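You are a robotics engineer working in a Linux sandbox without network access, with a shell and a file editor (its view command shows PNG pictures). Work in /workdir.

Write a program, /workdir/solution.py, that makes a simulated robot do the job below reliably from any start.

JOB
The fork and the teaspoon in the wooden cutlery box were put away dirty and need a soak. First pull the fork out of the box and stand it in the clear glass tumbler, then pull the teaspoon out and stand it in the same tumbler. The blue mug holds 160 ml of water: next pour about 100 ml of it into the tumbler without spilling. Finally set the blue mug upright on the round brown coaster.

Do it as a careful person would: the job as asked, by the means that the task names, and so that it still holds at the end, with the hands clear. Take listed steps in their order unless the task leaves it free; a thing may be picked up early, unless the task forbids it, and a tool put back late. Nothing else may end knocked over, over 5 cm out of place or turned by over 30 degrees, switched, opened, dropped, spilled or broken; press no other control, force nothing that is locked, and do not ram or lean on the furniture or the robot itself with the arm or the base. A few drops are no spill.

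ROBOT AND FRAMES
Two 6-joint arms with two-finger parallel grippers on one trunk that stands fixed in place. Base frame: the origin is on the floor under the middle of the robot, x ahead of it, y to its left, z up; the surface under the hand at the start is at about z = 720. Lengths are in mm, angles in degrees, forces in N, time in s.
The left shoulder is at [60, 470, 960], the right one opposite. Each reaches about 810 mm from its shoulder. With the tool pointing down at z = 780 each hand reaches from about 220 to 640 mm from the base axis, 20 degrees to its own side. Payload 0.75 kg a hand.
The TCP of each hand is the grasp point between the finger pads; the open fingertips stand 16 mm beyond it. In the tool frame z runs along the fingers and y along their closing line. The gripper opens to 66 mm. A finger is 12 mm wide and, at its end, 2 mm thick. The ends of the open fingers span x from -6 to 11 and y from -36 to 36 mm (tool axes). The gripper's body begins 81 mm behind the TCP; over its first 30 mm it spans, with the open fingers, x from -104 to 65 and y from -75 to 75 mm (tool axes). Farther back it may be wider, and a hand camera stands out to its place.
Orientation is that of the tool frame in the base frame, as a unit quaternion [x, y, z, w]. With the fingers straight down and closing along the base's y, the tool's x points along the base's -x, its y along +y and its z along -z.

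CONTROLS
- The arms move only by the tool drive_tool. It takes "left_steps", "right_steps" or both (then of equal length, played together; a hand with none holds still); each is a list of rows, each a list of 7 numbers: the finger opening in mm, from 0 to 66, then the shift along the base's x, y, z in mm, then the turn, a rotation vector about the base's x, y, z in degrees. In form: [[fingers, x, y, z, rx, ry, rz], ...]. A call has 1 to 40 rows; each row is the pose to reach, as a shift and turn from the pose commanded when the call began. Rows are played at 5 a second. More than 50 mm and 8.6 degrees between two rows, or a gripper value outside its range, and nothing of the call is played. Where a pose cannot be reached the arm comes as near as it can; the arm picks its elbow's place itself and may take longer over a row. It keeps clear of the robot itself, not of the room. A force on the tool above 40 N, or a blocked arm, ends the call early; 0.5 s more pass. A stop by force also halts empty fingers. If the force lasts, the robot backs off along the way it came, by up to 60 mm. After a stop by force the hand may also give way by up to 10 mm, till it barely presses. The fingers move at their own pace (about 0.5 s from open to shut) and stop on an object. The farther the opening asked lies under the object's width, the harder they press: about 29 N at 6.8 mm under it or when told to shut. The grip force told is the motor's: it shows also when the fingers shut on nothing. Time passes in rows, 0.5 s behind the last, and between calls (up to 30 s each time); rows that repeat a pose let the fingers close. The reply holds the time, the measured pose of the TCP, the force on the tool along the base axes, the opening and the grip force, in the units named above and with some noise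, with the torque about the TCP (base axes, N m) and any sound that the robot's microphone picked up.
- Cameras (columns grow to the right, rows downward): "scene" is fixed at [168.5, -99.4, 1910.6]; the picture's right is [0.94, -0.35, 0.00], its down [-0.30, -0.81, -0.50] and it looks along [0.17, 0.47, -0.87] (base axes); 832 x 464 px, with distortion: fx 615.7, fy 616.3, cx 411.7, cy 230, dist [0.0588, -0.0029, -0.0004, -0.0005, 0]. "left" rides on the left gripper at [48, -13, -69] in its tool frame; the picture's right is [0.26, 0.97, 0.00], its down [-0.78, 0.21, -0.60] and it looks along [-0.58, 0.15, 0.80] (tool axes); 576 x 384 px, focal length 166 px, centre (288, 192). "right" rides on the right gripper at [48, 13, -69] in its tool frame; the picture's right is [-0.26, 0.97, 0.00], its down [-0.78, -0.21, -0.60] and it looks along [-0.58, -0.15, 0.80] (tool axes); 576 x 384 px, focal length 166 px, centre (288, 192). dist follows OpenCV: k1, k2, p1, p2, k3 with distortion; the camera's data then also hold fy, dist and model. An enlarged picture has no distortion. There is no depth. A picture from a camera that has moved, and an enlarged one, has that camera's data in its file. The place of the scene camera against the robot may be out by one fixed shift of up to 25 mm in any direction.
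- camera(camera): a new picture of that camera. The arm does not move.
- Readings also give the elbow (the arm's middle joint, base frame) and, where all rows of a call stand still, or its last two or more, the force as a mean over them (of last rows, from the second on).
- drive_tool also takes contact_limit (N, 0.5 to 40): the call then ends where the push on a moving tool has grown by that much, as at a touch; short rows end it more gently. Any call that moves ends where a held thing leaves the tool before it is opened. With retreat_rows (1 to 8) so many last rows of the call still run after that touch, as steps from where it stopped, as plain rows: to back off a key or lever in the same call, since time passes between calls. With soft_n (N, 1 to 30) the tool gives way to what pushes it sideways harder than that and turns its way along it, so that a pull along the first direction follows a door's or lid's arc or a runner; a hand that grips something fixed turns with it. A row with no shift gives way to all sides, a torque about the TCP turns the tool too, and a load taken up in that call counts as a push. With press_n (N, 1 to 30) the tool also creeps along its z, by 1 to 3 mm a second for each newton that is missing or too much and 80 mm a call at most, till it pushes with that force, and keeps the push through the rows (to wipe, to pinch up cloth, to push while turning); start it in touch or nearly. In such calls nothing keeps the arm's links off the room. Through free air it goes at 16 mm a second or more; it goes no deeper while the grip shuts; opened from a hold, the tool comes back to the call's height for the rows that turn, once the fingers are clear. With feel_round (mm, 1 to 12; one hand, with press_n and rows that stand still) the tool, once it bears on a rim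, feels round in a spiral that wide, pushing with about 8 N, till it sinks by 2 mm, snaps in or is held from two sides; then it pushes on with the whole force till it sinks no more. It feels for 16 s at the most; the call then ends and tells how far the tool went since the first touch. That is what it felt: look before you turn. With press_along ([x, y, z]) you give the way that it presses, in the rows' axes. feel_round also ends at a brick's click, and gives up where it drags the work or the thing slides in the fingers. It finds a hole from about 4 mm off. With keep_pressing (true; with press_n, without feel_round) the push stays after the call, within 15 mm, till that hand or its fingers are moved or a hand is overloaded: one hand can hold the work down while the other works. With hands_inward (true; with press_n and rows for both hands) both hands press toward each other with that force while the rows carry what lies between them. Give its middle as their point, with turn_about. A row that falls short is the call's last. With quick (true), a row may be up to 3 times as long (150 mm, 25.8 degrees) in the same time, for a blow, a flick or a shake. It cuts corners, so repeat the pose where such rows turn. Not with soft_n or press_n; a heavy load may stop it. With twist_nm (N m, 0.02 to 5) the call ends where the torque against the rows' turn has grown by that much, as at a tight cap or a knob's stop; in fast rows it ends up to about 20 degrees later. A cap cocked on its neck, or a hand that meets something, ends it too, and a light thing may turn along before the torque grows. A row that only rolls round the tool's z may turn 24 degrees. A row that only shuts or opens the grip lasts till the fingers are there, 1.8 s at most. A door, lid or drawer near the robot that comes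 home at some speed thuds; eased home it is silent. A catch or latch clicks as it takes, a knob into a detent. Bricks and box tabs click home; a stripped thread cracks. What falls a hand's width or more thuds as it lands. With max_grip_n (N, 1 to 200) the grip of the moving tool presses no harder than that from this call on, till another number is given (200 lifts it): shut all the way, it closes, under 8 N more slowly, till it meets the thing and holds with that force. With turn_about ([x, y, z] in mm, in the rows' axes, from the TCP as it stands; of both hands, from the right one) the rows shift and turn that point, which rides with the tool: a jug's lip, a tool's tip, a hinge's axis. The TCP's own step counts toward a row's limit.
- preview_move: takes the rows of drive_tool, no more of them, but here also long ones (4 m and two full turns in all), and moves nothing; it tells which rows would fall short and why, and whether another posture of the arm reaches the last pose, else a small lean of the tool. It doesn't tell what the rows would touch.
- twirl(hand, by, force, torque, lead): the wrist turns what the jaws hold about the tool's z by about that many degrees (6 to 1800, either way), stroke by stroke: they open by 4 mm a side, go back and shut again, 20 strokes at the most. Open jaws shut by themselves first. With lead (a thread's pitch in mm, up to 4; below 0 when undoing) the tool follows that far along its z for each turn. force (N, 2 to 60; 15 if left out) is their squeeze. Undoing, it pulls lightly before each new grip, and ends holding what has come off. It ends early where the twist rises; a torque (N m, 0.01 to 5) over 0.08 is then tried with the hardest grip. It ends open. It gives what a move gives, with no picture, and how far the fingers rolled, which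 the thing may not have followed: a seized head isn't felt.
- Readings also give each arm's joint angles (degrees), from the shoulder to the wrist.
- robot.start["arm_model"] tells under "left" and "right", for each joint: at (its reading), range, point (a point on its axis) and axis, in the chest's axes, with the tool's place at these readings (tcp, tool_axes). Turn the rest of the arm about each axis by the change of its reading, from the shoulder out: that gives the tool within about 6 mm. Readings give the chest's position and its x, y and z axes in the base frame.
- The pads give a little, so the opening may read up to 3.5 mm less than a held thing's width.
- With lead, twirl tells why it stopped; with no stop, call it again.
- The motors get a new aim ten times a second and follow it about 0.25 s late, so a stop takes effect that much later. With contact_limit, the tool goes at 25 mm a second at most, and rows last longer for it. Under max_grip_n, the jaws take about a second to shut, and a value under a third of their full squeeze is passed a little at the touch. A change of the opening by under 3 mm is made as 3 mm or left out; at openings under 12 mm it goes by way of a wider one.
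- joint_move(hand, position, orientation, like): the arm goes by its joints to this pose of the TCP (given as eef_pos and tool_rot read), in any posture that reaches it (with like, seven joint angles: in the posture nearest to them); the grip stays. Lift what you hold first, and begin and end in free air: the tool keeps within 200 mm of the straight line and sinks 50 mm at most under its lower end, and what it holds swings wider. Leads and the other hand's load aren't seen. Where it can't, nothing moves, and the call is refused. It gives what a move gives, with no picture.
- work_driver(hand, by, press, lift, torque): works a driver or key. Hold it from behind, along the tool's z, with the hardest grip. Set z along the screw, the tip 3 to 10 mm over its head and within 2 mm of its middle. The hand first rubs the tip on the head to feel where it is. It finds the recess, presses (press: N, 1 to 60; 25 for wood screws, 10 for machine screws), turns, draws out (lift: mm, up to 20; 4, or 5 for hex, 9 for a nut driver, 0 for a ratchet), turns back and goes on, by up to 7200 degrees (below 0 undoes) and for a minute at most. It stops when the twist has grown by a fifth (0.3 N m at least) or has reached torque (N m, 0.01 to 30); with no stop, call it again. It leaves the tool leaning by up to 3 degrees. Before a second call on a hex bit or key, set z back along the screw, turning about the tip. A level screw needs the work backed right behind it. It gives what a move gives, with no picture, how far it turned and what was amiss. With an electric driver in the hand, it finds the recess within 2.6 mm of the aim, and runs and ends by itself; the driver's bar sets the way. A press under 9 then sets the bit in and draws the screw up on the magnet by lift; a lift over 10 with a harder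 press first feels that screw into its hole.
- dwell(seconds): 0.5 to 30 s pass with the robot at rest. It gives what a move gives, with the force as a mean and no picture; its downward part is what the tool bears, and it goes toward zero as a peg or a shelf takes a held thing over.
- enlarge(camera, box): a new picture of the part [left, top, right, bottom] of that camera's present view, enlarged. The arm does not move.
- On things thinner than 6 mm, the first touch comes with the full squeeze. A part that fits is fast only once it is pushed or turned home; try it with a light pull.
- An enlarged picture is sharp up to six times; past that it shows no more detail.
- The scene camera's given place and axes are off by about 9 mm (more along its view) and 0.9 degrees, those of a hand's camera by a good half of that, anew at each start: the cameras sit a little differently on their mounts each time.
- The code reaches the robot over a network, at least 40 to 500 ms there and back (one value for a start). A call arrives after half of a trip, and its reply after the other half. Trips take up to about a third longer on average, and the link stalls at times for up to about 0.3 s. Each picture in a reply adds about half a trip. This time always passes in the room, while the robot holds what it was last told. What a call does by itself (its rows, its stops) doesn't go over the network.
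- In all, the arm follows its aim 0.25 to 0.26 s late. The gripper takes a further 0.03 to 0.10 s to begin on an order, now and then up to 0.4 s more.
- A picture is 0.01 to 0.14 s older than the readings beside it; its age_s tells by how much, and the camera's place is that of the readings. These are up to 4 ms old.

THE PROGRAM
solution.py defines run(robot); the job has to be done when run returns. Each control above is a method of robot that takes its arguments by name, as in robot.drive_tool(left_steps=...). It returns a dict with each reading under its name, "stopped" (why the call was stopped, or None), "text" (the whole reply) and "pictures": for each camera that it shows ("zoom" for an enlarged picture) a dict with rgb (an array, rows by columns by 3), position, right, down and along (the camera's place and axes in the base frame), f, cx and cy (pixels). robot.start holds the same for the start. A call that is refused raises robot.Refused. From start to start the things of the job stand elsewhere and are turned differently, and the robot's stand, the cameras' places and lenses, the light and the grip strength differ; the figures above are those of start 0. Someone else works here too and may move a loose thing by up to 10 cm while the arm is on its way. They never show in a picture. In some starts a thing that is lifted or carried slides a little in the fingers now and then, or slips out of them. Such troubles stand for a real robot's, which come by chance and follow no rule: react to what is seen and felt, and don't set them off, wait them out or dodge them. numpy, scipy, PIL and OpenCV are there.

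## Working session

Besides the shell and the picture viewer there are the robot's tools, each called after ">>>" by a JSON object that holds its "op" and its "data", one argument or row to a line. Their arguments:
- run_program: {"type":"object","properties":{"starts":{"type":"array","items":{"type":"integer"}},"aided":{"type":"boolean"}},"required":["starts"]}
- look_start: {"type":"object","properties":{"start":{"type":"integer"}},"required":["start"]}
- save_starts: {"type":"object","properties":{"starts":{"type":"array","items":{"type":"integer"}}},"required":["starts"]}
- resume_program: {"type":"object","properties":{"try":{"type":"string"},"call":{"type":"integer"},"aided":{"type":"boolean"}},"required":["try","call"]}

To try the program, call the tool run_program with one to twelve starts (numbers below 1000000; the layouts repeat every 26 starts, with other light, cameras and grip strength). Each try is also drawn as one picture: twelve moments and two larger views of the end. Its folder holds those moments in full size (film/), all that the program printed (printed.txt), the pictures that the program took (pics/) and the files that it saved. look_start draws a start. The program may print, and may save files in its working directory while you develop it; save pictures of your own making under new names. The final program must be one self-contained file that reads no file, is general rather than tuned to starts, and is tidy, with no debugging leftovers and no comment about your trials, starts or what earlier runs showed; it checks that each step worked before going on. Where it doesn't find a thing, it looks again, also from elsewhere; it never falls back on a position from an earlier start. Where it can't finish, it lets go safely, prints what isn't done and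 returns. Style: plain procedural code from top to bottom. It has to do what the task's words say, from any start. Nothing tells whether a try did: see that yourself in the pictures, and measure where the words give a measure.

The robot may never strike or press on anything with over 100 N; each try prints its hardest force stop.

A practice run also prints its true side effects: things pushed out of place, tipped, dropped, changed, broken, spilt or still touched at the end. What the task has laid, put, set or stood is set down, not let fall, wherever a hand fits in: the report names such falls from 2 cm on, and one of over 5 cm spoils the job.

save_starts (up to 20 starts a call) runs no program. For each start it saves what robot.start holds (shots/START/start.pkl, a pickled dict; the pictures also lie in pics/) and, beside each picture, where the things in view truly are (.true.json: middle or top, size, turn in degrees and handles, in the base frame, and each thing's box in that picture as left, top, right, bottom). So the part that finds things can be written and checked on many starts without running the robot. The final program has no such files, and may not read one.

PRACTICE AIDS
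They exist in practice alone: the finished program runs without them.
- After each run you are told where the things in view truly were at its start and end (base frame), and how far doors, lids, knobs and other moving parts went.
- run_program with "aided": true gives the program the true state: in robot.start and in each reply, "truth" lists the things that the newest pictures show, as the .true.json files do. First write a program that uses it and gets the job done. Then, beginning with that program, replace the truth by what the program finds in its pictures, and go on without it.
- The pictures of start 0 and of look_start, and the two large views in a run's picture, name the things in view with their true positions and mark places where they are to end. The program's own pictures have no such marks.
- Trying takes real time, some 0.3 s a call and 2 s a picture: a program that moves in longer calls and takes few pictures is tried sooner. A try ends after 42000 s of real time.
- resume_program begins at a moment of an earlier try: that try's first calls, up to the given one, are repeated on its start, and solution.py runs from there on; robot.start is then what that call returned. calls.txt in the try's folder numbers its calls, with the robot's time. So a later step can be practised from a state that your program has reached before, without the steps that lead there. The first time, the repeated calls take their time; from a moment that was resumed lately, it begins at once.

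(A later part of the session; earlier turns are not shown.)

```bash
cd /workdir && ls && wc -l src/*.py tools/*.py && cat src/a_arm.py
```

```text
pics
runs
shots
solution.py
src
start0
tools
v
  210 src/a_arm.py
  212 src/b_eye.py
  208 src/c_plan.py
  123 src/d_find.py
    7 tools/build.py
    9 tools/common.py
   26 tools/cutgeo.py
   22 tools/dbg.py
   45 tools/dev.py
   39 tools/errfit.py
   48 tools/errfit2.py
   37 tools/kin.py
   22 tools/lay.py
   16 tools/mont.py
   39 tools/mot.py
  753 tools/prog.py
   32 tools/rec.py
    5 tools/show.py
  117 tools/vis.py
 1970 total
import cv2
import numpy as np
from scipy.spatial.transform import Rotation

X, Y, Z = np.eye(3)
TABLE = 720.0
SIDE = {"left": 1, "right": -1}

# Arm: link lengths, the bend of the upper arm, and the joint ranges that plans may use.
UPPER, FORE, HAND, BEND = 305.9, 300.0, 199.7, 11.31
LOWEST = np.array([-170, -95, 20, -168, 14, -168])
HIGHEST = np.array([170, 66, 165, 168, 120, 168])
TOOL_AXES = np.array([[0.0, 0, 1], [0, 1, 0], [-1, 0, 0]])
LAG = np.array([0.18, 0.95, 0.44, 0.28, 0.2, 0.22])
SAG = np.array([0, 1.25, 0.2, 0, 0, 0]) / 500
# Usual size of the arm's errors: six joint offsets, the stand's height, the hand camera's turn and shift.
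ERROR_SIZES = np.array([0.05, 0.6, 0.6, 1.5, 2.2, 2.0, 5.0, 0.5, 0.5, 0.5, 6.0, 5.0, 7.0])
OPEN = 66

rig = {}


# ---------------------------------------------------------------- geometry

def turn(vectors):
    """Rotation matrices of rotation vectors in degrees."""
    vectors = np.asarray(vectors, float)
    matrices = Rotation.from_rotvec(np.radians(vectors.reshape(-1, 3))).as_matrix()
    return matrices.reshape(vectors.shape[:-1] + (3, 3))


def turn_vector(matrices):
    vectors = Rotation.from_matrix(matrices.reshape(-1, 3, 3)).as_rotvec()
    return np.degrees(vectors).reshape(matrices.shape[:-1])


def spin(axis, degrees):
    return turn(np.multiply.outer(degrees, axis))


def back(R):
    return np.swapaxes(R, -1, -2)


def rotated(R, v):
    return (R @ np.asarray(v, float)[..., None])[..., 0]


def size(v):
    return np.linalg.norm(v, axis=-1)


def unit(v):
    return v / size(v)[..., None]


def wrapped(degrees):
    return (degrees + 180) % 360 - 180


def bearing(v):
    return np.degrees(np.arctan2(v[..., 1], v[..., 0]))


def pose(p, R=np.eye(3)):
    """4 x 4 poses from positions and rotations."""
    p = np.asarray(p, float)
    T = np.zeros(np.broadcast_shapes(p.shape[:-1], R.shape[:-2]) + (4, 4))
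    T[..., :3, :3], T[..., :3, 3], T[..., 3, 3] = R, p, 1
    return T


def place(T):
    return T[..., :3, 3]


def axes(T):
    return T[..., :3, :3]


def undo(T):
    return pose(-rotated(back(axes(T)), place(T)), back(axes(T)))


def shifted(T, by):
    return pose(place(T) + by, axes(T))


def placed(T, points):
    """The points (any shape) of a thing, for each of the poses T."""
    flat = points.reshape(-1, 3) @ back(axes(T)) + place(T)[..., None, :]
    return flat.reshape(T.shape[:-2] + points.shape)


def between(a, b, count):
    """Poses on the straight way from a to b, both included, along a new last-but-two axis."""
    s = np.linspace(0, 1, count)[:, None]
    sweep = turn(turn_vector(axes(b) @ back(axes(a)))[..., None, :] * s)
    return pose(place(a)[..., None, :] * (1 - s) + place(b)[..., None, :] * s, sweep @ axes(a)[..., None, :, :])


# ---------------------------------------------------------------- the arm

def shoulder():
    return np.array([60.0, 470.0 * SIDE[rig["hand"]], 960.0])


def forward(q):
    """Tool pose and elbow place for the six joint angles."""
    yaw = spin(Z, q[..., 0])
    elbow = shoulder() + (yaw @ spin(Y, q[..., 1] + BEND))[..., 2] * UPPER
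    forearm = yaw @ spin(Y, q[..., 1] + q[..., 2] - 90)
    R = forearm @ spin(X, q[..., 3]) @ spin(Y, q[..., 4]) @ spin(X, q[..., 5]) @ TOOL_AXES
    return pose(elbow + forearm[..., 0] * FORE + R[..., 2] * HAND, R), elbow


def inverse(T):
    """Joint angles for tool poses, elbow up. Out of reach, the elbow comes out straight."""
    wrist = place(T) - axes(T)[..., 2] * HAND - shoulder()
    reach = np.clip(size(wrist), 50, UPPER + FORE - 0.01)
    rise = np.degrees(np.arccos((UPPER**2 + reach**2 - FORE**2) / (2 * UPPER * reach)))
    fold = np.degrees(np.arccos((UPPER**2 + FORE**2 - reach**2) / (2 * UPPER * FORE)))
    q1 = bearing(wrist)
    q2 = np.degrees(np.arctan2(size(wrist[..., :2]), wrist[..., 2])) - rise - BEND
    q3 = 180 - fold + BEND
    M = back(spin(Z, q1) @ spin(Y, q2 + q3 - 90)) @ axes(T) @ TOOL_AXES.T
    rest = np.degrees([np.arctan2(M[..., 1, 0], -M[..., 2, 0]), np.arccos(np.clip(M[..., 0, 0], -1, 1)),
                       np.arctan2(M[..., 0, 1], M[..., 0, 2])])
    return np.stack([q1, q2, q3, *rest], -1)


def reading(name):
    return rig["readings"][rig["hand"] + "_" + name]


def read_pose():
    return pose(reading("eef_pos"), Rotation.from_quat(reading("tool_rot")).as_matrix())


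def true_pose(q, errors):
    """Where the tool really is at the read joint angles q, given the arm's errors."""
    return shifted(forward(q + errors[..., :6])[0], errors[..., 6:7] * Z)


def joints_for(T):
    """The joint readings at which the tool really stands at T."""
    return inverse(shifted(T, -rig["errors"][6] * Z)) - rig["errors"][:6]


def joints():
    return inverse(read_pose())


def tool():
    return true_pose(joints(), rig["errors"])


def drive(rows, **options):
    reply = rig["robot"].drive_tool(**{rig["hand"] + "_steps": np.array(rows, float).tolist()}, **options)
    rig["readings"] = reply
    return reply["stopped"] or ("out of reach" if "out of reach" in reply["text"] else None)


def aim_for(q, lead):
    """The pose to command so that the soft joints come to rest at q."""
    sag = size((place(forward(q)[0]) - shoulder())[..., :2])[..., None] * SAG
    return forward(q + lead - sag)[0]


def follow(path, speed=130.0, spin_rate=28.0):
    """Play a path of joint angles smoothly, leading each joint by its friction lag. Returns why it stopped."""
    path = np.vstack([joints(), path])
    T = forward(path)[0]
    swing = size(turn_vector(axes(T[1:]) @ back(axes(T[:-1]))))
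    clock = np.r_[0, np.cumsum(np.maximum(size(np.diff(place(T), axis=0)) / speed, swing / spin_rate))]
    count = int(np.ceil(1.3 * 5 * clock[-1] + 1e-6))
    s = np.arange(count + 1) / count
    moments = (0.4 * s + 0.6 * s * s * (3 - 2 * s)) * clock[-1]
    steps = np.stack([np.interp(moments, clock, column) for column in path.T], 1)
    steps = np.vstack([steps, steps[-1]])
    leads = [rig["lead"]]
    for change in np.diff(steps, axis=0):
        leads.append(np.clip(leads[-1] + np.clip(8 * change, -1.2, 1.2), -LAG, LAG))
    aims = aim_for(steps, np.array(leads))
    for first in range(0, count + 1, 40):
        start, ends = aims[first], aims[first + 1:first + 41]
        stopped = drive(np.c_[np.full(len(ends), rig["opening"]), place(ends) - place(start),
                              turn_vector(axes(ends) @ axes(start).T)])
        if stopped:
            rig["lead"] = np.zeros(6)
            return stopped
    rig["lead"] = np.clip(leads[-1] + 0.5 * (steps[-1] - joints()), -LAG, LAG)
    return None


def take_hand(hand):
    rig.update(hand=hand, opening=OPEN, lead=-LAG * [0, 0.3, 0.3, 0, 0, 0], errors=np.zeros(len(ERROR_SIZES)),
               doubt=np.diag(ERROR_SIZES**2))


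def facing(heading, pitch=0.0, roll=0.0):
    """Tool axes: pitched up from straight down toward the heading, then rolled about the fingers."""
    return spin(Z, heading) @ spin(Y, 90 - np.asarray(pitch)) @ TOOL_AXES @ spin(Z, roll)


def park():
    """Rise clear of the table, then swing the arm out to its own side."""
    here = tool()
    raised = joints_for(between(here, shifted(here, max(0, 1060 - here[2, 3]) * Z), 8))
    follow(np.vstack([raised, np.linspace(raised[-1], [0, -25, 100, 0, 100, 0], 12)]), 170)
```

```bash
cd /workdir && cat src/b_eye.py
```

```text
# ---------------------------------------------------------------- pictures

def camera_pose(pic):
    return pose(pic["position"], np.array([pic["right"], pic["down"], pic["along"]]).T)


def filed(pic):
    """A picture with the arm's joints and the camera's nominal pose in the tool frame."""
    return dict(pic, joints=joints(), lens=undo(read_pose()) @ camera_pose(pic))


def eye(pic, errors, in_hand=False):
    """The real pose of the camera that took a picture, in the base frame or the tool frame."""
    lens = pose(place(pic["lens"]) + errors[..., 10:13], turn(errors[..., 7:10]) @ axes(pic["lens"]))
    return lens if in_hand else true_pose(pic["joints"], errors) @ lens


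def pixels(pic, points):
    """Pixel coordinates of points given in the camera's frame."""
    scale = np.float32(pic["f"]) / np.maximum(points[..., 2:], 1)
    return points[..., :2] * scale + np.float32([pic["cx"] - 0.5, pic["cy"] - 0.5])


def project(pic, points, in_hand=False):
    return pixels(pic, placed(undo(eye(pic, rig["errors"], in_hand)), np.asarray(points, float)))


def sample(image, at):
    flat = at.reshape(-1, 2).astype(np.float32)
    grid = np.vstack([flat, np.zeros((-len(flat) % 2048, 2), np.float32)]).reshape(-1, 2048, 2)
    values = cv2.remap(image, grid, None, cv2.INTER_LINEAR).reshape((-1,) + image.shape[2:])
    return values[:len(flat)].reshape(at.shape[:-1] + image.shape[2:])


def rest(seconds=0.5):
    rig["readings"] = rig["robot"].dwell(seconds=seconds)


def wide_view():
    rest()
    return filed(rig["robot"].camera(camera=rig["hand"])["pictures"][rig["hand"]])


def close_view(points):
    """An enlarged picture from the hand's camera that takes in these points."""
    rest()
    whole = rig["robot"].start["pictures"][rig["hand"]]
    extent = np.array(whole["rgb"].shape[1::-1])
    at = project(dict(whole, joints=joints(), lens=rig["lens"]), points).reshape(-1, 2)
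    half = extent * np.clip((np.ptp(at, axis=0) / extent).max() / 2, 1 / 12, 0.45)
    middle = np.clip((at.min(0) + at.max(0)) / 2, half, extent - half)
    box = np.r_[middle - half, middle + half].round().astype(int).tolist()
    return filed(rig["robot"].enlarge(camera=rig["hand"], box=box)["pictures"]["zoom"])


def tones(pic):
    """Log brightness, warmth (red over blue) and redness (red over green) of a picture."""
    if "tones" not in pic:
        r, g, b = np.log(cv2.GaussianBlur(pic["rgb"].astype(np.float32), (0, 0), 1.0) + 15).transpose(2, 0, 1)
        pic["tones"] = np.dstack([(r + g + b) / 3, r - b, r - g])
    return pic["tones"]


def edges(pic, blur):
    """Thin edges as vectors of about unit strength, spread over blur pixels.

    They are double-angle vectors, or in a picture marked "blue" vectors that point to the bluer side.
    """
    if "edges" not in pic:
        image = -tones(pic)[..., 1] if "blue" in pic else tones(pic) * np.float32([1, 0.8, 0.8])
        slope = cv2.Sobel(image, -1, 1, 0, scale=1 / 8) + 1j * cv2.Sobel(image, -1, 0, 1, scale=1 / 8)
        vector = slope if "blue" in pic else (slope**2).sum(2)
        steep = (np.abs(vector) if "blue" in pic else np.sqrt(np.abs(vector))).astype(np.float32)
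        angle = np.angle(vector) / (1 if "blue" in pic else 2)
        at = np.dstack(np.meshgrid(np.arange(image.shape[1]), np.arange(image.shape[0])))
        step = np.dstack([np.cos(angle), np.sin(angle)])
        crest = (steep >= sample(steep, at + step)) & (steep >= sample(steep, at - step))
        vector *= crest * steep**2 / (steep**2 + (0.025 if "blue" in pic else 0.012)**2) / (np.abs(vector) + 1e-12)
        pic["edges"] = {0: np.dstack([vector.real, vector.imag]).astype(np.float32)}
    if blur not in pic["edges"]:
        pic["edges"][blur] = cv2.GaussianBlur(pic["edges"][0], (0, 0), blur) * (2.5 * blur)
    return pic["edges"][blur]


def marked_blue(pic):
    return {**{key: value for key, value in pic.items() if key != "edges"}, "blue": True}


# ---------------------------------------------------------------- fitting outlines to edges

def dashes(corners, step=3.0):
    """A line through the corners as short pieces: an array of pairs of points."""
    pieces = []
    for a, b in zip(np.array(corners[:-1], float), np.array(corners[1:], float)):
        points = np.linspace(a, b, 1 + max(1, round(size(b - a) / step)))
        pieces.append(np.stack([points[:-1], points[1:]], 1))
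    return np.concatenate(pieces)


def ring(radius, height, first=0.0, last=360.0, count=41):
    angles = np.radians(np.linspace(first, last, count))
    points = np.c_[radius * np.cos(angles), radius * np.sin(angles), np.full(count, height)]
    return np.stack([points[:-1], points[1:]], 1)


def flanks(viewer, low, high):
    """The two side outlines of a round body between two (radius, height) levels, and its near foot."""
    toward, half = bearing(viewer), np.degrees(np.arccos(min(high[0] / size(viewer[:2]), 1)))
    if half < 55:
        return np.zeros((0, 2, 3))
    lines = [dashes([spin(Z, toward + side * half) @ [r, 0, z] for r, z in (low, high)], 6) for side in (1, -1)]
    return np.concatenate(lines + [ring(low[0] - 1, low[1] - 5, toward - 0.7 * half, toward + 0.7 * half, 14)])


def strokes(pic, seen_from, outline):
    """Middles and normals in the picture of an outline's pieces, for poses in the camera's frame."""
    ends = pixels(pic, placed(seen_from.astype(np.float32), outline.astype(np.float32)))
    along = ends[..., 1, :] - ends[..., 0, :]
    along /= np.hypot(along[..., :1], along[..., 1:]) + 1e-6
    return (ends[..., 0, :] + ends[..., 1, :]) / 2, along[..., ::-1] * np.float32([-1, 1])


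def agreement(pic, at, normal, blur):
    edge, nx, ny = sample(edges(pic, blur), at), normal[..., 0], normal[..., 1]
    if "blue" not in pic:
        nx, ny = nx * nx - ny * ny, 2 * nx * ny
    return np.minimum(edge[..., 0] * nx + edge[..., 1] * ny, 1)


def fit(pics, outline_from, guess, spread, in_hand=False, tries=6000, blur=4.0, learn_above=None):
    """Fit a thing's outline to the edges of pictures. Returns its pose and a score from 0 to 1.

    spread holds the doubt about the guess: three shifts and three turns, in the thing's own axes.
    The arm's errors are fitted along, and kept when the score exceeds learn_above.
    """
    scale = np.zeros((6 + len(ERROR_SIZES),) * 2)
    scale[:6, :6], scale[6:, 6:] = np.diag(spread), np.linalg.cholesky(rig["doubt"])
    outlines = [outline_from(place(undo(guess) @ eye(pic, rig["errors"], in_hand))) for pic in pics]

    def unpack(x):
        change = x @ scale.T
        return guess @ pose(change[..., :3], turn(change[..., 3:6])), rig["errors"] + change[..., 6:]

    def drawn(x):
        T, errors = unpack(x)
        return [(pic, *strokes(pic, undo(eye(pic, errors, in_hand)) @ T, o)) for pic, o in zip(pics, outlines)]

    def slopes(x):
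        views = drawn(np.vstack([x, x + 0.02 * np.eye(len(x))]))
        return [(pic, at[0], n[0], ((at[1:] - at[0]) * n[0]).sum(-1).T / 0.02) for pic, at, n in views]

    def scores(xs, soft):
        return np.concatenate([np.mean([agreement(*view, soft).mean(-1) for view in drawn(part)], 0)
                               for part in np.array_split(xs, 1 + len(xs) // 2000)])

    def ranked(xs, soft):
        return xs[np.argsort(0.004 * (xs**2).sum(1) - scores(xs, soft))]

    def polished(x):
        for reach in (4, 3, 2, 1.5, 1.5, 1.2):
            offsets = np.linspace(-2 * reach, 2 * reach, 25)
            A, b = [np.eye(len(x))], [-x]
            for pic, at, n, slope in slopes(x):
                pull = np.maximum(agreement(pic, at[:, None] + n[:, None] * offsets[:, None], n[:, None], 0.8), 0)
                pull = pull**2 * np.exp(-0.5 * (offsets / reach)**2)
                near = pull * (np.abs(offsets - offsets[pull.argmax(1), None]) <= 1.5)
                weight = np.sqrt(pull.max(1)) / reach
                A.append(slope * weight[:, None])
                b.append((near * offsets).sum(1) / (near.sum(1) + 1e-9) * weight)
            A = np.vstack(A)
            left = np.linalg.inv(A.T @ A)
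            x = x + left @ A.T @ np.concatenate(b)
        return x, left

    slope = np.vstack([view[3] for view in slopes(np.zeros(len(scale)))])
    _, gains, ways = np.linalg.svd(slope / np.sqrt(len(slope)), full_matrices=False)
    chance = np.random.default_rng(0)
    xs = chance.normal(size=(tries, 6)) @ ways[:6]
    for soft in (blur, 0.75 * blur, 0.5 * blur):
        xs = ranked(xs, soft)[:tries // 60]
        nudges = chance.normal(size=(12 * len(xs), 6)) / np.hypot(2 * gains[:6] / soft, 2)
        xs = np.vstack([xs, np.repeat(xs, 12, 0) + nudges @ ways[:6]])
    results = [polished(x) for x in ranked(xs, 0.5 * blur)[:160:20]]
    x, left = max(results, key=lambda result: scores(result[0][None], 1.0)[0] - 0.004 * result[0] @ result[0])
    score = scores(x[None], 1.0)[0]
    T, errors = unpack(x)
    if learn_above is not None and score > learn_above:
        rig.update(errors=errors, doubt=(scale @ left @ scale.T)[6:, 6:])
    return T, score


def box_outline(viewer):
    rim = np.array([(-50, -42), (50, -42), (50, 42), (-50, 42), (-50, -42)], float)
    parts = [dashes(np.c_[rim, np.full(5, 95)], 6)]
    for a, b in ((-45, -2.5), (2.5, 45)):
        parts.append(dashes([(a, -37, 95), (b, -37, 95), (b, 37, 95), (a, 37, 95), (a, -37, 95)], 6))
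    for a, b in zip(rim[:-1], rim[1:]):
        if (viewer[:2] - (a + b) / 2) @ (a + b) > 0:
            parts.append(dashes([(*a, 95), (*a, 0), (*b, 0), (*b, 95)], 7))
    return np.concatenate(parts)


def finger_outline(viewer):
    parts = []
    for side in (1, -1):
        a, b = np.array([8.5, side * 35, 16.5]), np.array([-0.6, side * 33, 15.9])
        parts += [dashes([a, a + 28 * np.array([0.226, side * 0.376, -1])], 1.5),
                  dashes([b, b + 50 * np.array([-0.343, side * 0.091, -1])], 2),
                  dashes([a - [0, side * 1.9, 0], b], 0.8)]
    return np.concatenate(parts)
```

```bash
cd /workdir && cat src/c_plan.py src/d_find.py
```

```text
# ---------------------------------------------------------------- shapes of the things

# Cutlery as it leans toward +y, from its foot to its top: y, z and half width, measured from where it is gripped.
PROFILES = {
    "fork": np.array([(-114, -133, 5), (-92, -101, 5.3), (-75, -82, 4.8), (-59, -63, 3.8), (-48, -47, 2.8),
                      (-42, -41, 4.3), (-33, -34, 8.8), (-23, -29, 12), (-15, -25, 12.3), (-8, -19, 11.2),
                      (-3, -11, 10.3), (0.6, 3, 10), (3.4, 21, 10)]),
    "teaspoon": np.array([(-76, -108, 3), (-68, -101, 12), (-59, -89, 14), (-52, -73, 9), (-47, -59, 2.2),
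                          (-30, -39, 2.5), (-18, -23, 3.8), (-9, -12, 4.2), (-1, -1.5, 4.6), (5, 10, 4.8)]),
}
SLOPES = {"fork": 77.0, "teaspoon": 57.0}
IN_BOX = {"fork": (-24, 79.6, 139), "teaspoon": (24, 47, 111)}
GRIP_ROLL = {"fork": 10.0, "teaspoon": 30.0}
CUTLERY_OPENING = 42

MUG_HEIGHT, MUG_BORE, MUG_FLOOR = 95.0, 34.6, 8.0
MUG_LIP = np.array([0, 0, MUG_HEIGHT])
TUMBLER_HEIGHT, TUMBLER_FLOOR, COASTER_HEIGHT = 92.0, 11.0, 6.0

# Room taken by each thing: middle x and y, half length and width, rounding radius, bottom, top.
BULK = {
    "box": [(0, 0, 50, 42, 0, 0, 95)],
    "wall": [(165, 0, 100, 1500, 0, 0, 900)],
    "tumbler": [(0, 0, 0, 0, 40, 0, 92)],
    "mug": [(0, 0, 0, 0, 39, 0, 95), (58, 0, 12, 0, 7, 10, 88)],
    "coaster": [(0, 0, 0, 0, 50, 0, 6)],
    "kettle": [(0, 0, 0, 0, 92, 0, 130), (0, 0, 0, 0, 80, 0, 222), (0, 0, 0, 0, 30, 0, 242)],
    "jar": [(0, 0, 0, 0, 42, 0, 168)],
    "table": [(0, 0, 2000, 2000, 0, -100, 0), (-125, 0, 300, 600, 0, 0, 110)],
}

world = {}


def spine(name, count=14):
    """Points along a piece of cutlery, with its half width."""
    profile = PROFILES[name]
    run = np.r_[0, np.cumsum(size(np.diff(profile[:, :2], axis=0)))]
    y, z, half = (np.interp(np.linspace(0, run[-1], count), run, column) for column in profile.T)
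    return np.c_[np.zeros(count), y, z, half]


def balls_of(name):
    """Balls (x, y, z, radius) that fill a thing which is carried."""
    if name in PROFILES:
        return spine(name)
    wall = [np.c_[ring(28, z, count=10)[:, 0], np.full(9, 12.0)] for z in (11, 47, 84)]
    return np.vstack(wall + [(58, 0, 24, 11), (67, 0, 50, 12), (58, 0, 76, 11)])


def hand_balls(opening):
    fingers = [(x, side * (opening / 2 + y), z, r) for side in (1, -1)
               for x, y, z, r in ((4, 2, 11, 6), (3, 5, -3, 9), (1, 9, -23, 14), (0, 14, -50, 22))]
    rail = [(0, y, -96, 24) for y in (-54, -18, 18, 54)]
    rest_of_it = [(50, -13 * SIDE[rig["hand"]], -85, 24), (-68, 0, -115, 40), (0, 0, -135, 42), (0, 0, -190, 45)]
    return np.array(fingers + rail + rest_of_it, float)


def carried(T, balls):
    """Balls moved by poses; the poses' and the balls' leading axes broadcast."""
    middles = balls[..., :3] @ back(axes(T)) + place(T)[..., None, :]
    return np.concatenate([middles, np.broadcast_to(balls[..., 3:], middles.shape[:-1] + (1,))], -1)


def gap(balls, ignoring=()):
    """The least distance from each set of balls to the known things."""
    balls = balls.astype(np.float32)
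    least = np.full(balls.shape[:-1], 100, np.float32)
    for name, T in world.items():
        if name in ignoring:
            continue
        if name in PROFILES:
            for ball in carried(T, spine(name)).astype(np.float32):
                least = np.minimum(least, size(balls[..., :3] - ball[:3]) - ball[3])
            continue
        x, y, z = np.moveaxis(placed(undo(T).astype(np.float32), balls[..., :3]), -1, 0)
        for mx, my, half_x, half_y, radius, bottom, top in BULK[name]:
            beside = np.hypot(np.maximum(np.abs(x - mx) - half_x, 0), np.maximum(np.abs(y - my) - half_y, 0)) - radius
            over = np.maximum(z - top, bottom - z)
            least = np.minimum(least, np.where((beside > 0) & (over > 0), np.hypot(beside, over),
                                               np.maximum(beside, over)))
    return (least - balls[..., 3]).min(-1)


def arm_balls(T, opening):
    elbow = forward(inverse(T))[1][..., None, :]
    wrist = (place(T) - axes(T)[..., 2] * HAND)[..., None, :]
    forearm = wrist + (elbow - wrist) * np.array([[0.17], [0.34], [0.51]])
    forearm = np.concatenate([forearm, np.full(forearm.shape[:-1] + (1,), 38.0)], -1)
    return np.concatenate([carried(T, hand_balls(opening)), forearm], -2)


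def rate(paths, opening, load=None, arm_ignores=(), load_ignores=(), enough=35.0):
    """How good each path of tool poses is: its clearance plus a bonus for staying off the joints' ends.

    Below zero, a path is out of reach or touches something. load holds the carried balls in the tool frame.
    """
    q = joints_for(paths)
    room = np.minimum(q - LOWEST, HIGHEST - q).min((-1, -2))
    ok = (room > 0) & (np.abs(np.diff(q, axis=-2)).max((-1, -2), initial=0) < 45)
    clear = np.full(ok.shape, -1000.0)
    clear[ok] = gap(arm_balls(paths[ok], opening), arm_ignores).min(-1)
    if load is not None:
        loads = np.broadcast_to(load, ok.shape + load.shape[-2:])[ok][:, None]
        clear[ok] = np.minimum(clear[ok], gap(carried(paths[ok], loads), load_ignores).min(-1))
    return np.where(clear > 0, np.minimum(clear, enough) + np.minimum(room, 15) * np.minimum(clear / 10, 1), -1000)


def grid(*ranges):
    return [values.ravel() for values in np.meshgrid(*ranges, indexing="ij")]


def levelled(T):
    """The same poses with their z turned upright."""
    lean = np.cross(axes(T)[..., 2], Z)
    angle = np.degrees(np.arccos(np.clip(axes(T)[..., 2, 2], -1, 1)))
    return pose(place(T), turn(lean * (angle / (size(lean) + 1e-12))[..., None]) @ axes(T))


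# ---------------------------------------------------------------- plans

def cutlery_grasps(name):
    """Ways to take a piece from where it is: merits, the tool in the piece's frame, and paths in and out."""
    piece = world[name]
    steep, roll, flip, slant = grid(np.arange(0, 81, 8), np.linspace(-1, 1, 7) * GRIP_ROLL[name], [0, 180], [1, -1])
    frame = spin(X, SLOPES[name] - 90)
    flat = pose([0, 0, 0], frame @ spin(Y, 180 - slant * (90 - steep)) @ spin(Z, flip)) @ pose([-4, 0, -3])
    grasps = piece @ pose([0, 0, 0], spin(frame[:, 2], roll)) @ flat
    shaft = unit(axes(piece) @ -spine(name)[0, :3])
    lift = unit(shaft * [0.4, 0.4, 0] + Z) * 122
    way_in = between(grasps @ pose([0, 0, -60]), grasps, 4)
    way_out = between(grasps, shifted(grasps, lift), 4)
    merit = rate(np.concatenate([way_in, way_out], 1), CUTLERY_OPENING, arm_ignores=[name], enough=12)
    return merit - 9 * np.abs(roll / GRIP_ROLL[name])**2, flat, way_in, way_out


def stands(name):
    """Ways for a piece to go into the tumbler, as poses of the piece from above the rim down to the floor."""
    toward, roll = grid(np.arange(0, 360, 15), [0, -25, 25])
    points = spine(name, 60)[:, :3]
    foot = points[0]
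    at_rim = points[np.argmax(size(points - foot) > 95)] - foot
    upright = spin(X, np.degrees(np.arctan2(at_rim[1], at_rim[2])))
    R = spin(Z, toward - 90) @ spin(X, -32) @ spin(Z, roll) @ upright
    base = place(world["tumbler"]) - rotated(R, foot)
    end = base + rotated(spin(Z, toward), [-20, 0, TUMBLER_FLOOR + 2])
    return between(pose(base + (TUMBLER_HEIGHT + 30) * Z, R), pose(end, R), 5)


def stand_merits(name, holds, keep_free):
    """Merits of each hold with each way into the tumbler, and the tool's paths."""
    pieces = stands(name)
    paths = pieces[None] @ holds[:, None, None]
    away = paths[:, :, -1:] @ pose([0, 0, -60])
    merit = rate(np.concatenate([paths, away], 2), 36, arm_ignores=[name], enough=20)
    balls = carried(pieces, spine(name))
    merit += np.minimum(gap(balls, [name, "tumbler", "table"]).min(-1), 8) * 1.5
    resting = balls[:, -1, 7:] + (balls[:, -1, -1:] - balls[:, -1, :1]) * [0.15, 0.15, -0.1, 0]
    spare = (size(resting[:, :, None, :3] - keep_free[:, :3]) - keep_free[:, 3] - resting[:, :, None, 3]).min((1, 2))
    return merit + np.minimum(spare, 45) * 0.7 - np.tile([0, 4, 4], len(pieces) // 3), paths


def mug_holds():
    """Ways to pinch the mug's rim: the tool in the mug's frame, the mug on the side of the hand's camera."""
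    around, slant = grid([-125, -105, -85, -65, -45, 45, 65, 85, 105, 125], [-24, -12, 0, 12, 24])
    R = spin(Z, around) @ spin(X, slant) @ facing(-90 * SIDE[rig["hand"]])
    return pose(rotated(spin(Z, around), [36.8, 0, MUG_HEIGHT - 14]), R) @ pose([-4, 0, 0]), slant


def pour_poses(hold, heading, tilt):
    """The mug's poses with its lip, opposite the fingers, over the tumbler and pointing along the heading."""
    lip = bearing(-place(hold @ pose([4, 0, 0])))
    heading, tilt, lip = np.broadcast_arrays(heading, tilt, lip)
    R = spin(Z, heading) @ spin(Y, tilt) @ spin(Z, -lip)
    height = np.interp(tilt, [0, 20, 35, 45, 55, 70, 90], [122, 92, 62, 44, 33, 23, 16])
    spot = place(world["tumbler"]) + rotated(spin(Z, heading), [-13, 0, 0]) + (TUMBLER_HEIGHT + height)[..., None] * Z
    return pose(spot - rotated(R, rotated(spin(Z, lip), [37, 0, MUG_HEIGHT])), R)


def pour_merits(holds):
    headings = np.arange(0, 360, 10.0)
    paths = pour_poses(holds[:, None, None], headings[:, None], np.array([0, 18, 36, 52, 68, 86.0])) @ holds[:, None, None]
    load = carried(undo(holds), balls_of("mug"))[:, None]
    return rate(paths, 4, load, ["mug"], ["mug", "tumbler"]), headings, paths


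def setting_merits(holds):
    mugs = pose(place(world["coaster"]) + COASTER_HEIGHT * Z, spin(Z, np.arange(0, 360, 10.0)))
    paths = between(shifted(mugs, 120 * Z), mugs, 4) @ holds[:, None, None]
    load = carried(undo(holds), balls_of("mug"))[:, None]
    return rate(paths, 30, load, ["mug"], ["mug", "coaster", "table"]), paths


def plan_mug():
    """The hold that best suits taking, pouring and setting down, and the balls that these moves sweep."""
    holds, slant = mug_holds()
    grasps = world["mug"] @ holds
    taking = between(shifted(grasps, 120 * Z), grasps, 4)
    (pouring, _, pours), (setting, sets) = pour_merits(holds), setting_merits(holds)
    merits = np.array([rate(taking, 44, arm_ignores=["mug"]), pouring.max(1), setting.max(1)])
    best = (merits.sum(0) + merits.min(0) - 0.3 * np.abs(slant)).argmax()
    if merits[:, best].min() < 0:
        return None, np.array([[0, 0, 0, 0.0]])
    swept = np.concatenate([taking[best], pours[best, pouring[best].argmax()], sets[best, setting[best].argmax()]])
    balls = [arm_balls(swept, 30), carried(swept @ undo(holds[best]), balls_of("mug"))]
    return holds[best], np.concatenate(balls, 1).reshape(-1, 4)


# ---------------------------------------------------------------- finding the things

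def mug_outline(viewer):
    """The rim's white-to-blue border, and the mug's far outer edge, each with the blue on its right."""
    toward = bearing(viewer)
    return np.concatenate([ring(37.3, 94.6, count=81), ring(39, 93.2, toward + 260, toward + 100, 25)])


def tumbler_outline(viewer):
    return np.concatenate([ring(39.6, 91), ring(37.5, 91), ring(33.5, TUMBLER_FLOOR),
                           flanks(viewer, (36, 8), (39.3, 85))])


def coaster_outline(viewer):
    return ring(50, 4, count=81)


def cutlery_outline(name, first=0, last=None):
    """An outline maker for the part of a piece between two rows of its profile."""
    y, z, half = PROFILES[name].T
    parts = [dashes(np.c_[side * half, y, z][first:last], 2.5) for side in (1, -1)]
    if name == "fork" and last is None:
        parts += [dashes(np.c_[side * half / 3, y, z][8:], 2.5) for side in (1, -1)]
    return lambda viewer: np.concatenate(parts)


OUTLINES = {"box": box_outline, "tumbler": tumbler_outline, "mug": mug_outline, "coaster": coaster_outline}
GOOD_FIT = {"box": 0.42, "tumbler": 0.36, "mug": 0.5, "coaster": 0.45}
TOPS = {"tumbler": (38.5, 91), "mug": (37.5, 94), "coaster": (50, 4), "kettle": (57, 217), "jar": (33, 164)}


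def likeness(pic, name, spots):
    """How much the picture looks like the thing standing at each of these poses, by edges and colours."""
    seen_from = (undo(eye(pic, rig["errors"])) @ spots).astype(np.float32)

    def colours(radius, height):
        return sample(tones(pic), pixels(pic, placed(seen_from, ring(radius, height, count=13)[:, 0])))

    def ramp(value, low, high):
        return np.clip((value - low) / (high - low), 0, 1)

    if name == "box":
        fits = agreement(pic, *strokes(pic, seen_from, box_outline(Z)[::2]), 1.5).mean(-1)
        inside = colours(27, 95)
        return (fits + 0.1) * ramp(inside[..., 1].mean(1), 0.1, 0.25) * ramp(
            np.median(colours(100, 30)[..., 0], 1) - inside[..., 0].mean(1), 0.05, 0.45)
    radius, height = TOPS[name]
    fits = agreement(pic, *strokes(pic, seen_from, ring(radius, height, count=25)), 1.5).mean(-1) + 0.1
    inside, outside = colours(0.65 * radius, height), np.median(colours(1.45 * radius, height), 1)
    blue = ramp(-inside[..., 1], 0.2, 0.45).mean(1)
    if name == "jar":
        return fits * blue**2
    if name == "kettle":
        return fits * ramp(inside[..., 0].mean(1), 4.4, 4.1) * ramp(np.abs(inside[..., 1]).mean(1), 0.3, 0.15)
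    if name == "mug":
        wall = ramp(-colours(39, 60)[..., 1], 0.15, 0.4).mean(1)
        return fits * ramp(wall, 0, 0.25) * ramp(blue, 0.4, 0.1) * ramp(inside[..., 1].mean(1), 0.4, 0.25)
    redder = np.median(inside[..., 2], 1) - outside[:, 2]
    if name == "coaster":
        return fits * ramp(redder, 0.04, 0.16) * ramp(inside[..., 0].std(1), 0.3, 0.15)
    return fits * ramp(redder, 0.16, 0.06) * ramp(inside[..., 1].mean(1), 0.1, 0.3)


def candidates(pics, name, around, reach):
    """The likeliest poses of a thing within reach (x, y) of a pose, each with its best picture's likeness."""
    x, y = grid(np.arange(-reach[0], reach[0] + 1, 6.0), np.arange(-reach[1], reach[1] + 1, 6.0))
    spots = shifted(around, np.c_[x, y, 0 * x])
    each = np.sort([likeness(pic, name, spots) for pic in pics], 0)
    total = each[-1] + 0.5 * each[:-1].sum(0)
    found = []
    for _ in range(3):
        best = total.argmax()
        found.append((spots[best], each[-1, best]))
        total[np.hypot(x - x[best], y - y[best]) < 50] = -1
    return found


def upright(T, height=TABLE):
    return pose([T[0, 3], T[1, 3], height], spin(Z, bearing(T[:, 0])))


def handle_bearing(pic, mug):
    """The way the mug's handle points: where blue shows beside the body."""
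    ways = np.arange(0, 360, 3.0)
    points = placed(spin_poses(ways), np.array([(50, 0, 82), (62, 0, 78), (71, 0, 66), (73, 0, 52), (70, 0, 38),
                                                (61, 0, 26), (50, 0, 19.0)]))
    viewer = place(eye(pic, rig["errors"])) - place(mug)
    share = (np.linspace(0, MUG_HEIGHT, 12) - points[..., 2:]) / (viewer[2] - points[..., 2:])
    free = size(points[..., None, :2] + share[..., None] * (viewer - points)[..., None, :2]).min(-1) > 42
    blue = np.clip(-sample(tones(pic), project(pic, points + place(mug)))[..., 1] / 0.15, -1, 1)
    votes = (free * (blue + 0.3)).sum(1)
    return ways[sum(np.roll(votes, step) for step in (-1, 0, 1)).argmax()]


def spin_poses(degrees):
    return pose([0, 0, 0], spin(Z, degrees))


def surround(name, T, margin):
    """Points that frame a thing in a picture."""
    half, top = {"box": (62, 150), "coaster": (50, 6), "mug": (52, 95)}.get(name, (42, 95))
    return placed(T, np.concatenate([ring(half + margin, z, count=9)[:, 0] for z in (0, top)]))


def measure(name, guess, doubt=6.0, learn=False):
    """Fit a thing standing near the guess in a new close picture. Returns the picture, or None if it isn't there."""
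    pic = close_view(surround(name, guess, 12 + 1.5 * doubt))
    spread = [doubt, doubt, 0.7, 0.15, 0.15, min(doubt, 10) / 1.5 if name == "box" else 0.01]
    T, score = fit([marked_blue(pic) if name == "mug" else pic], OUTLINES[name], guess, spread,
                   tries=12000 if name == "box" else 4000, learn_above=GOOD_FIT[name] + 0.05 if learn else None)
    note("measure", name, T, score, pic)
    if score < GOOD_FIT[name]:
        return None
    world[name] = upright(T, guess[2, 3])
    if name == "mug":
        world[name][:3, :3] = spin(Z, handle_bearing(pic, world[name]))
    return pic


def note(*args):
    pass
```

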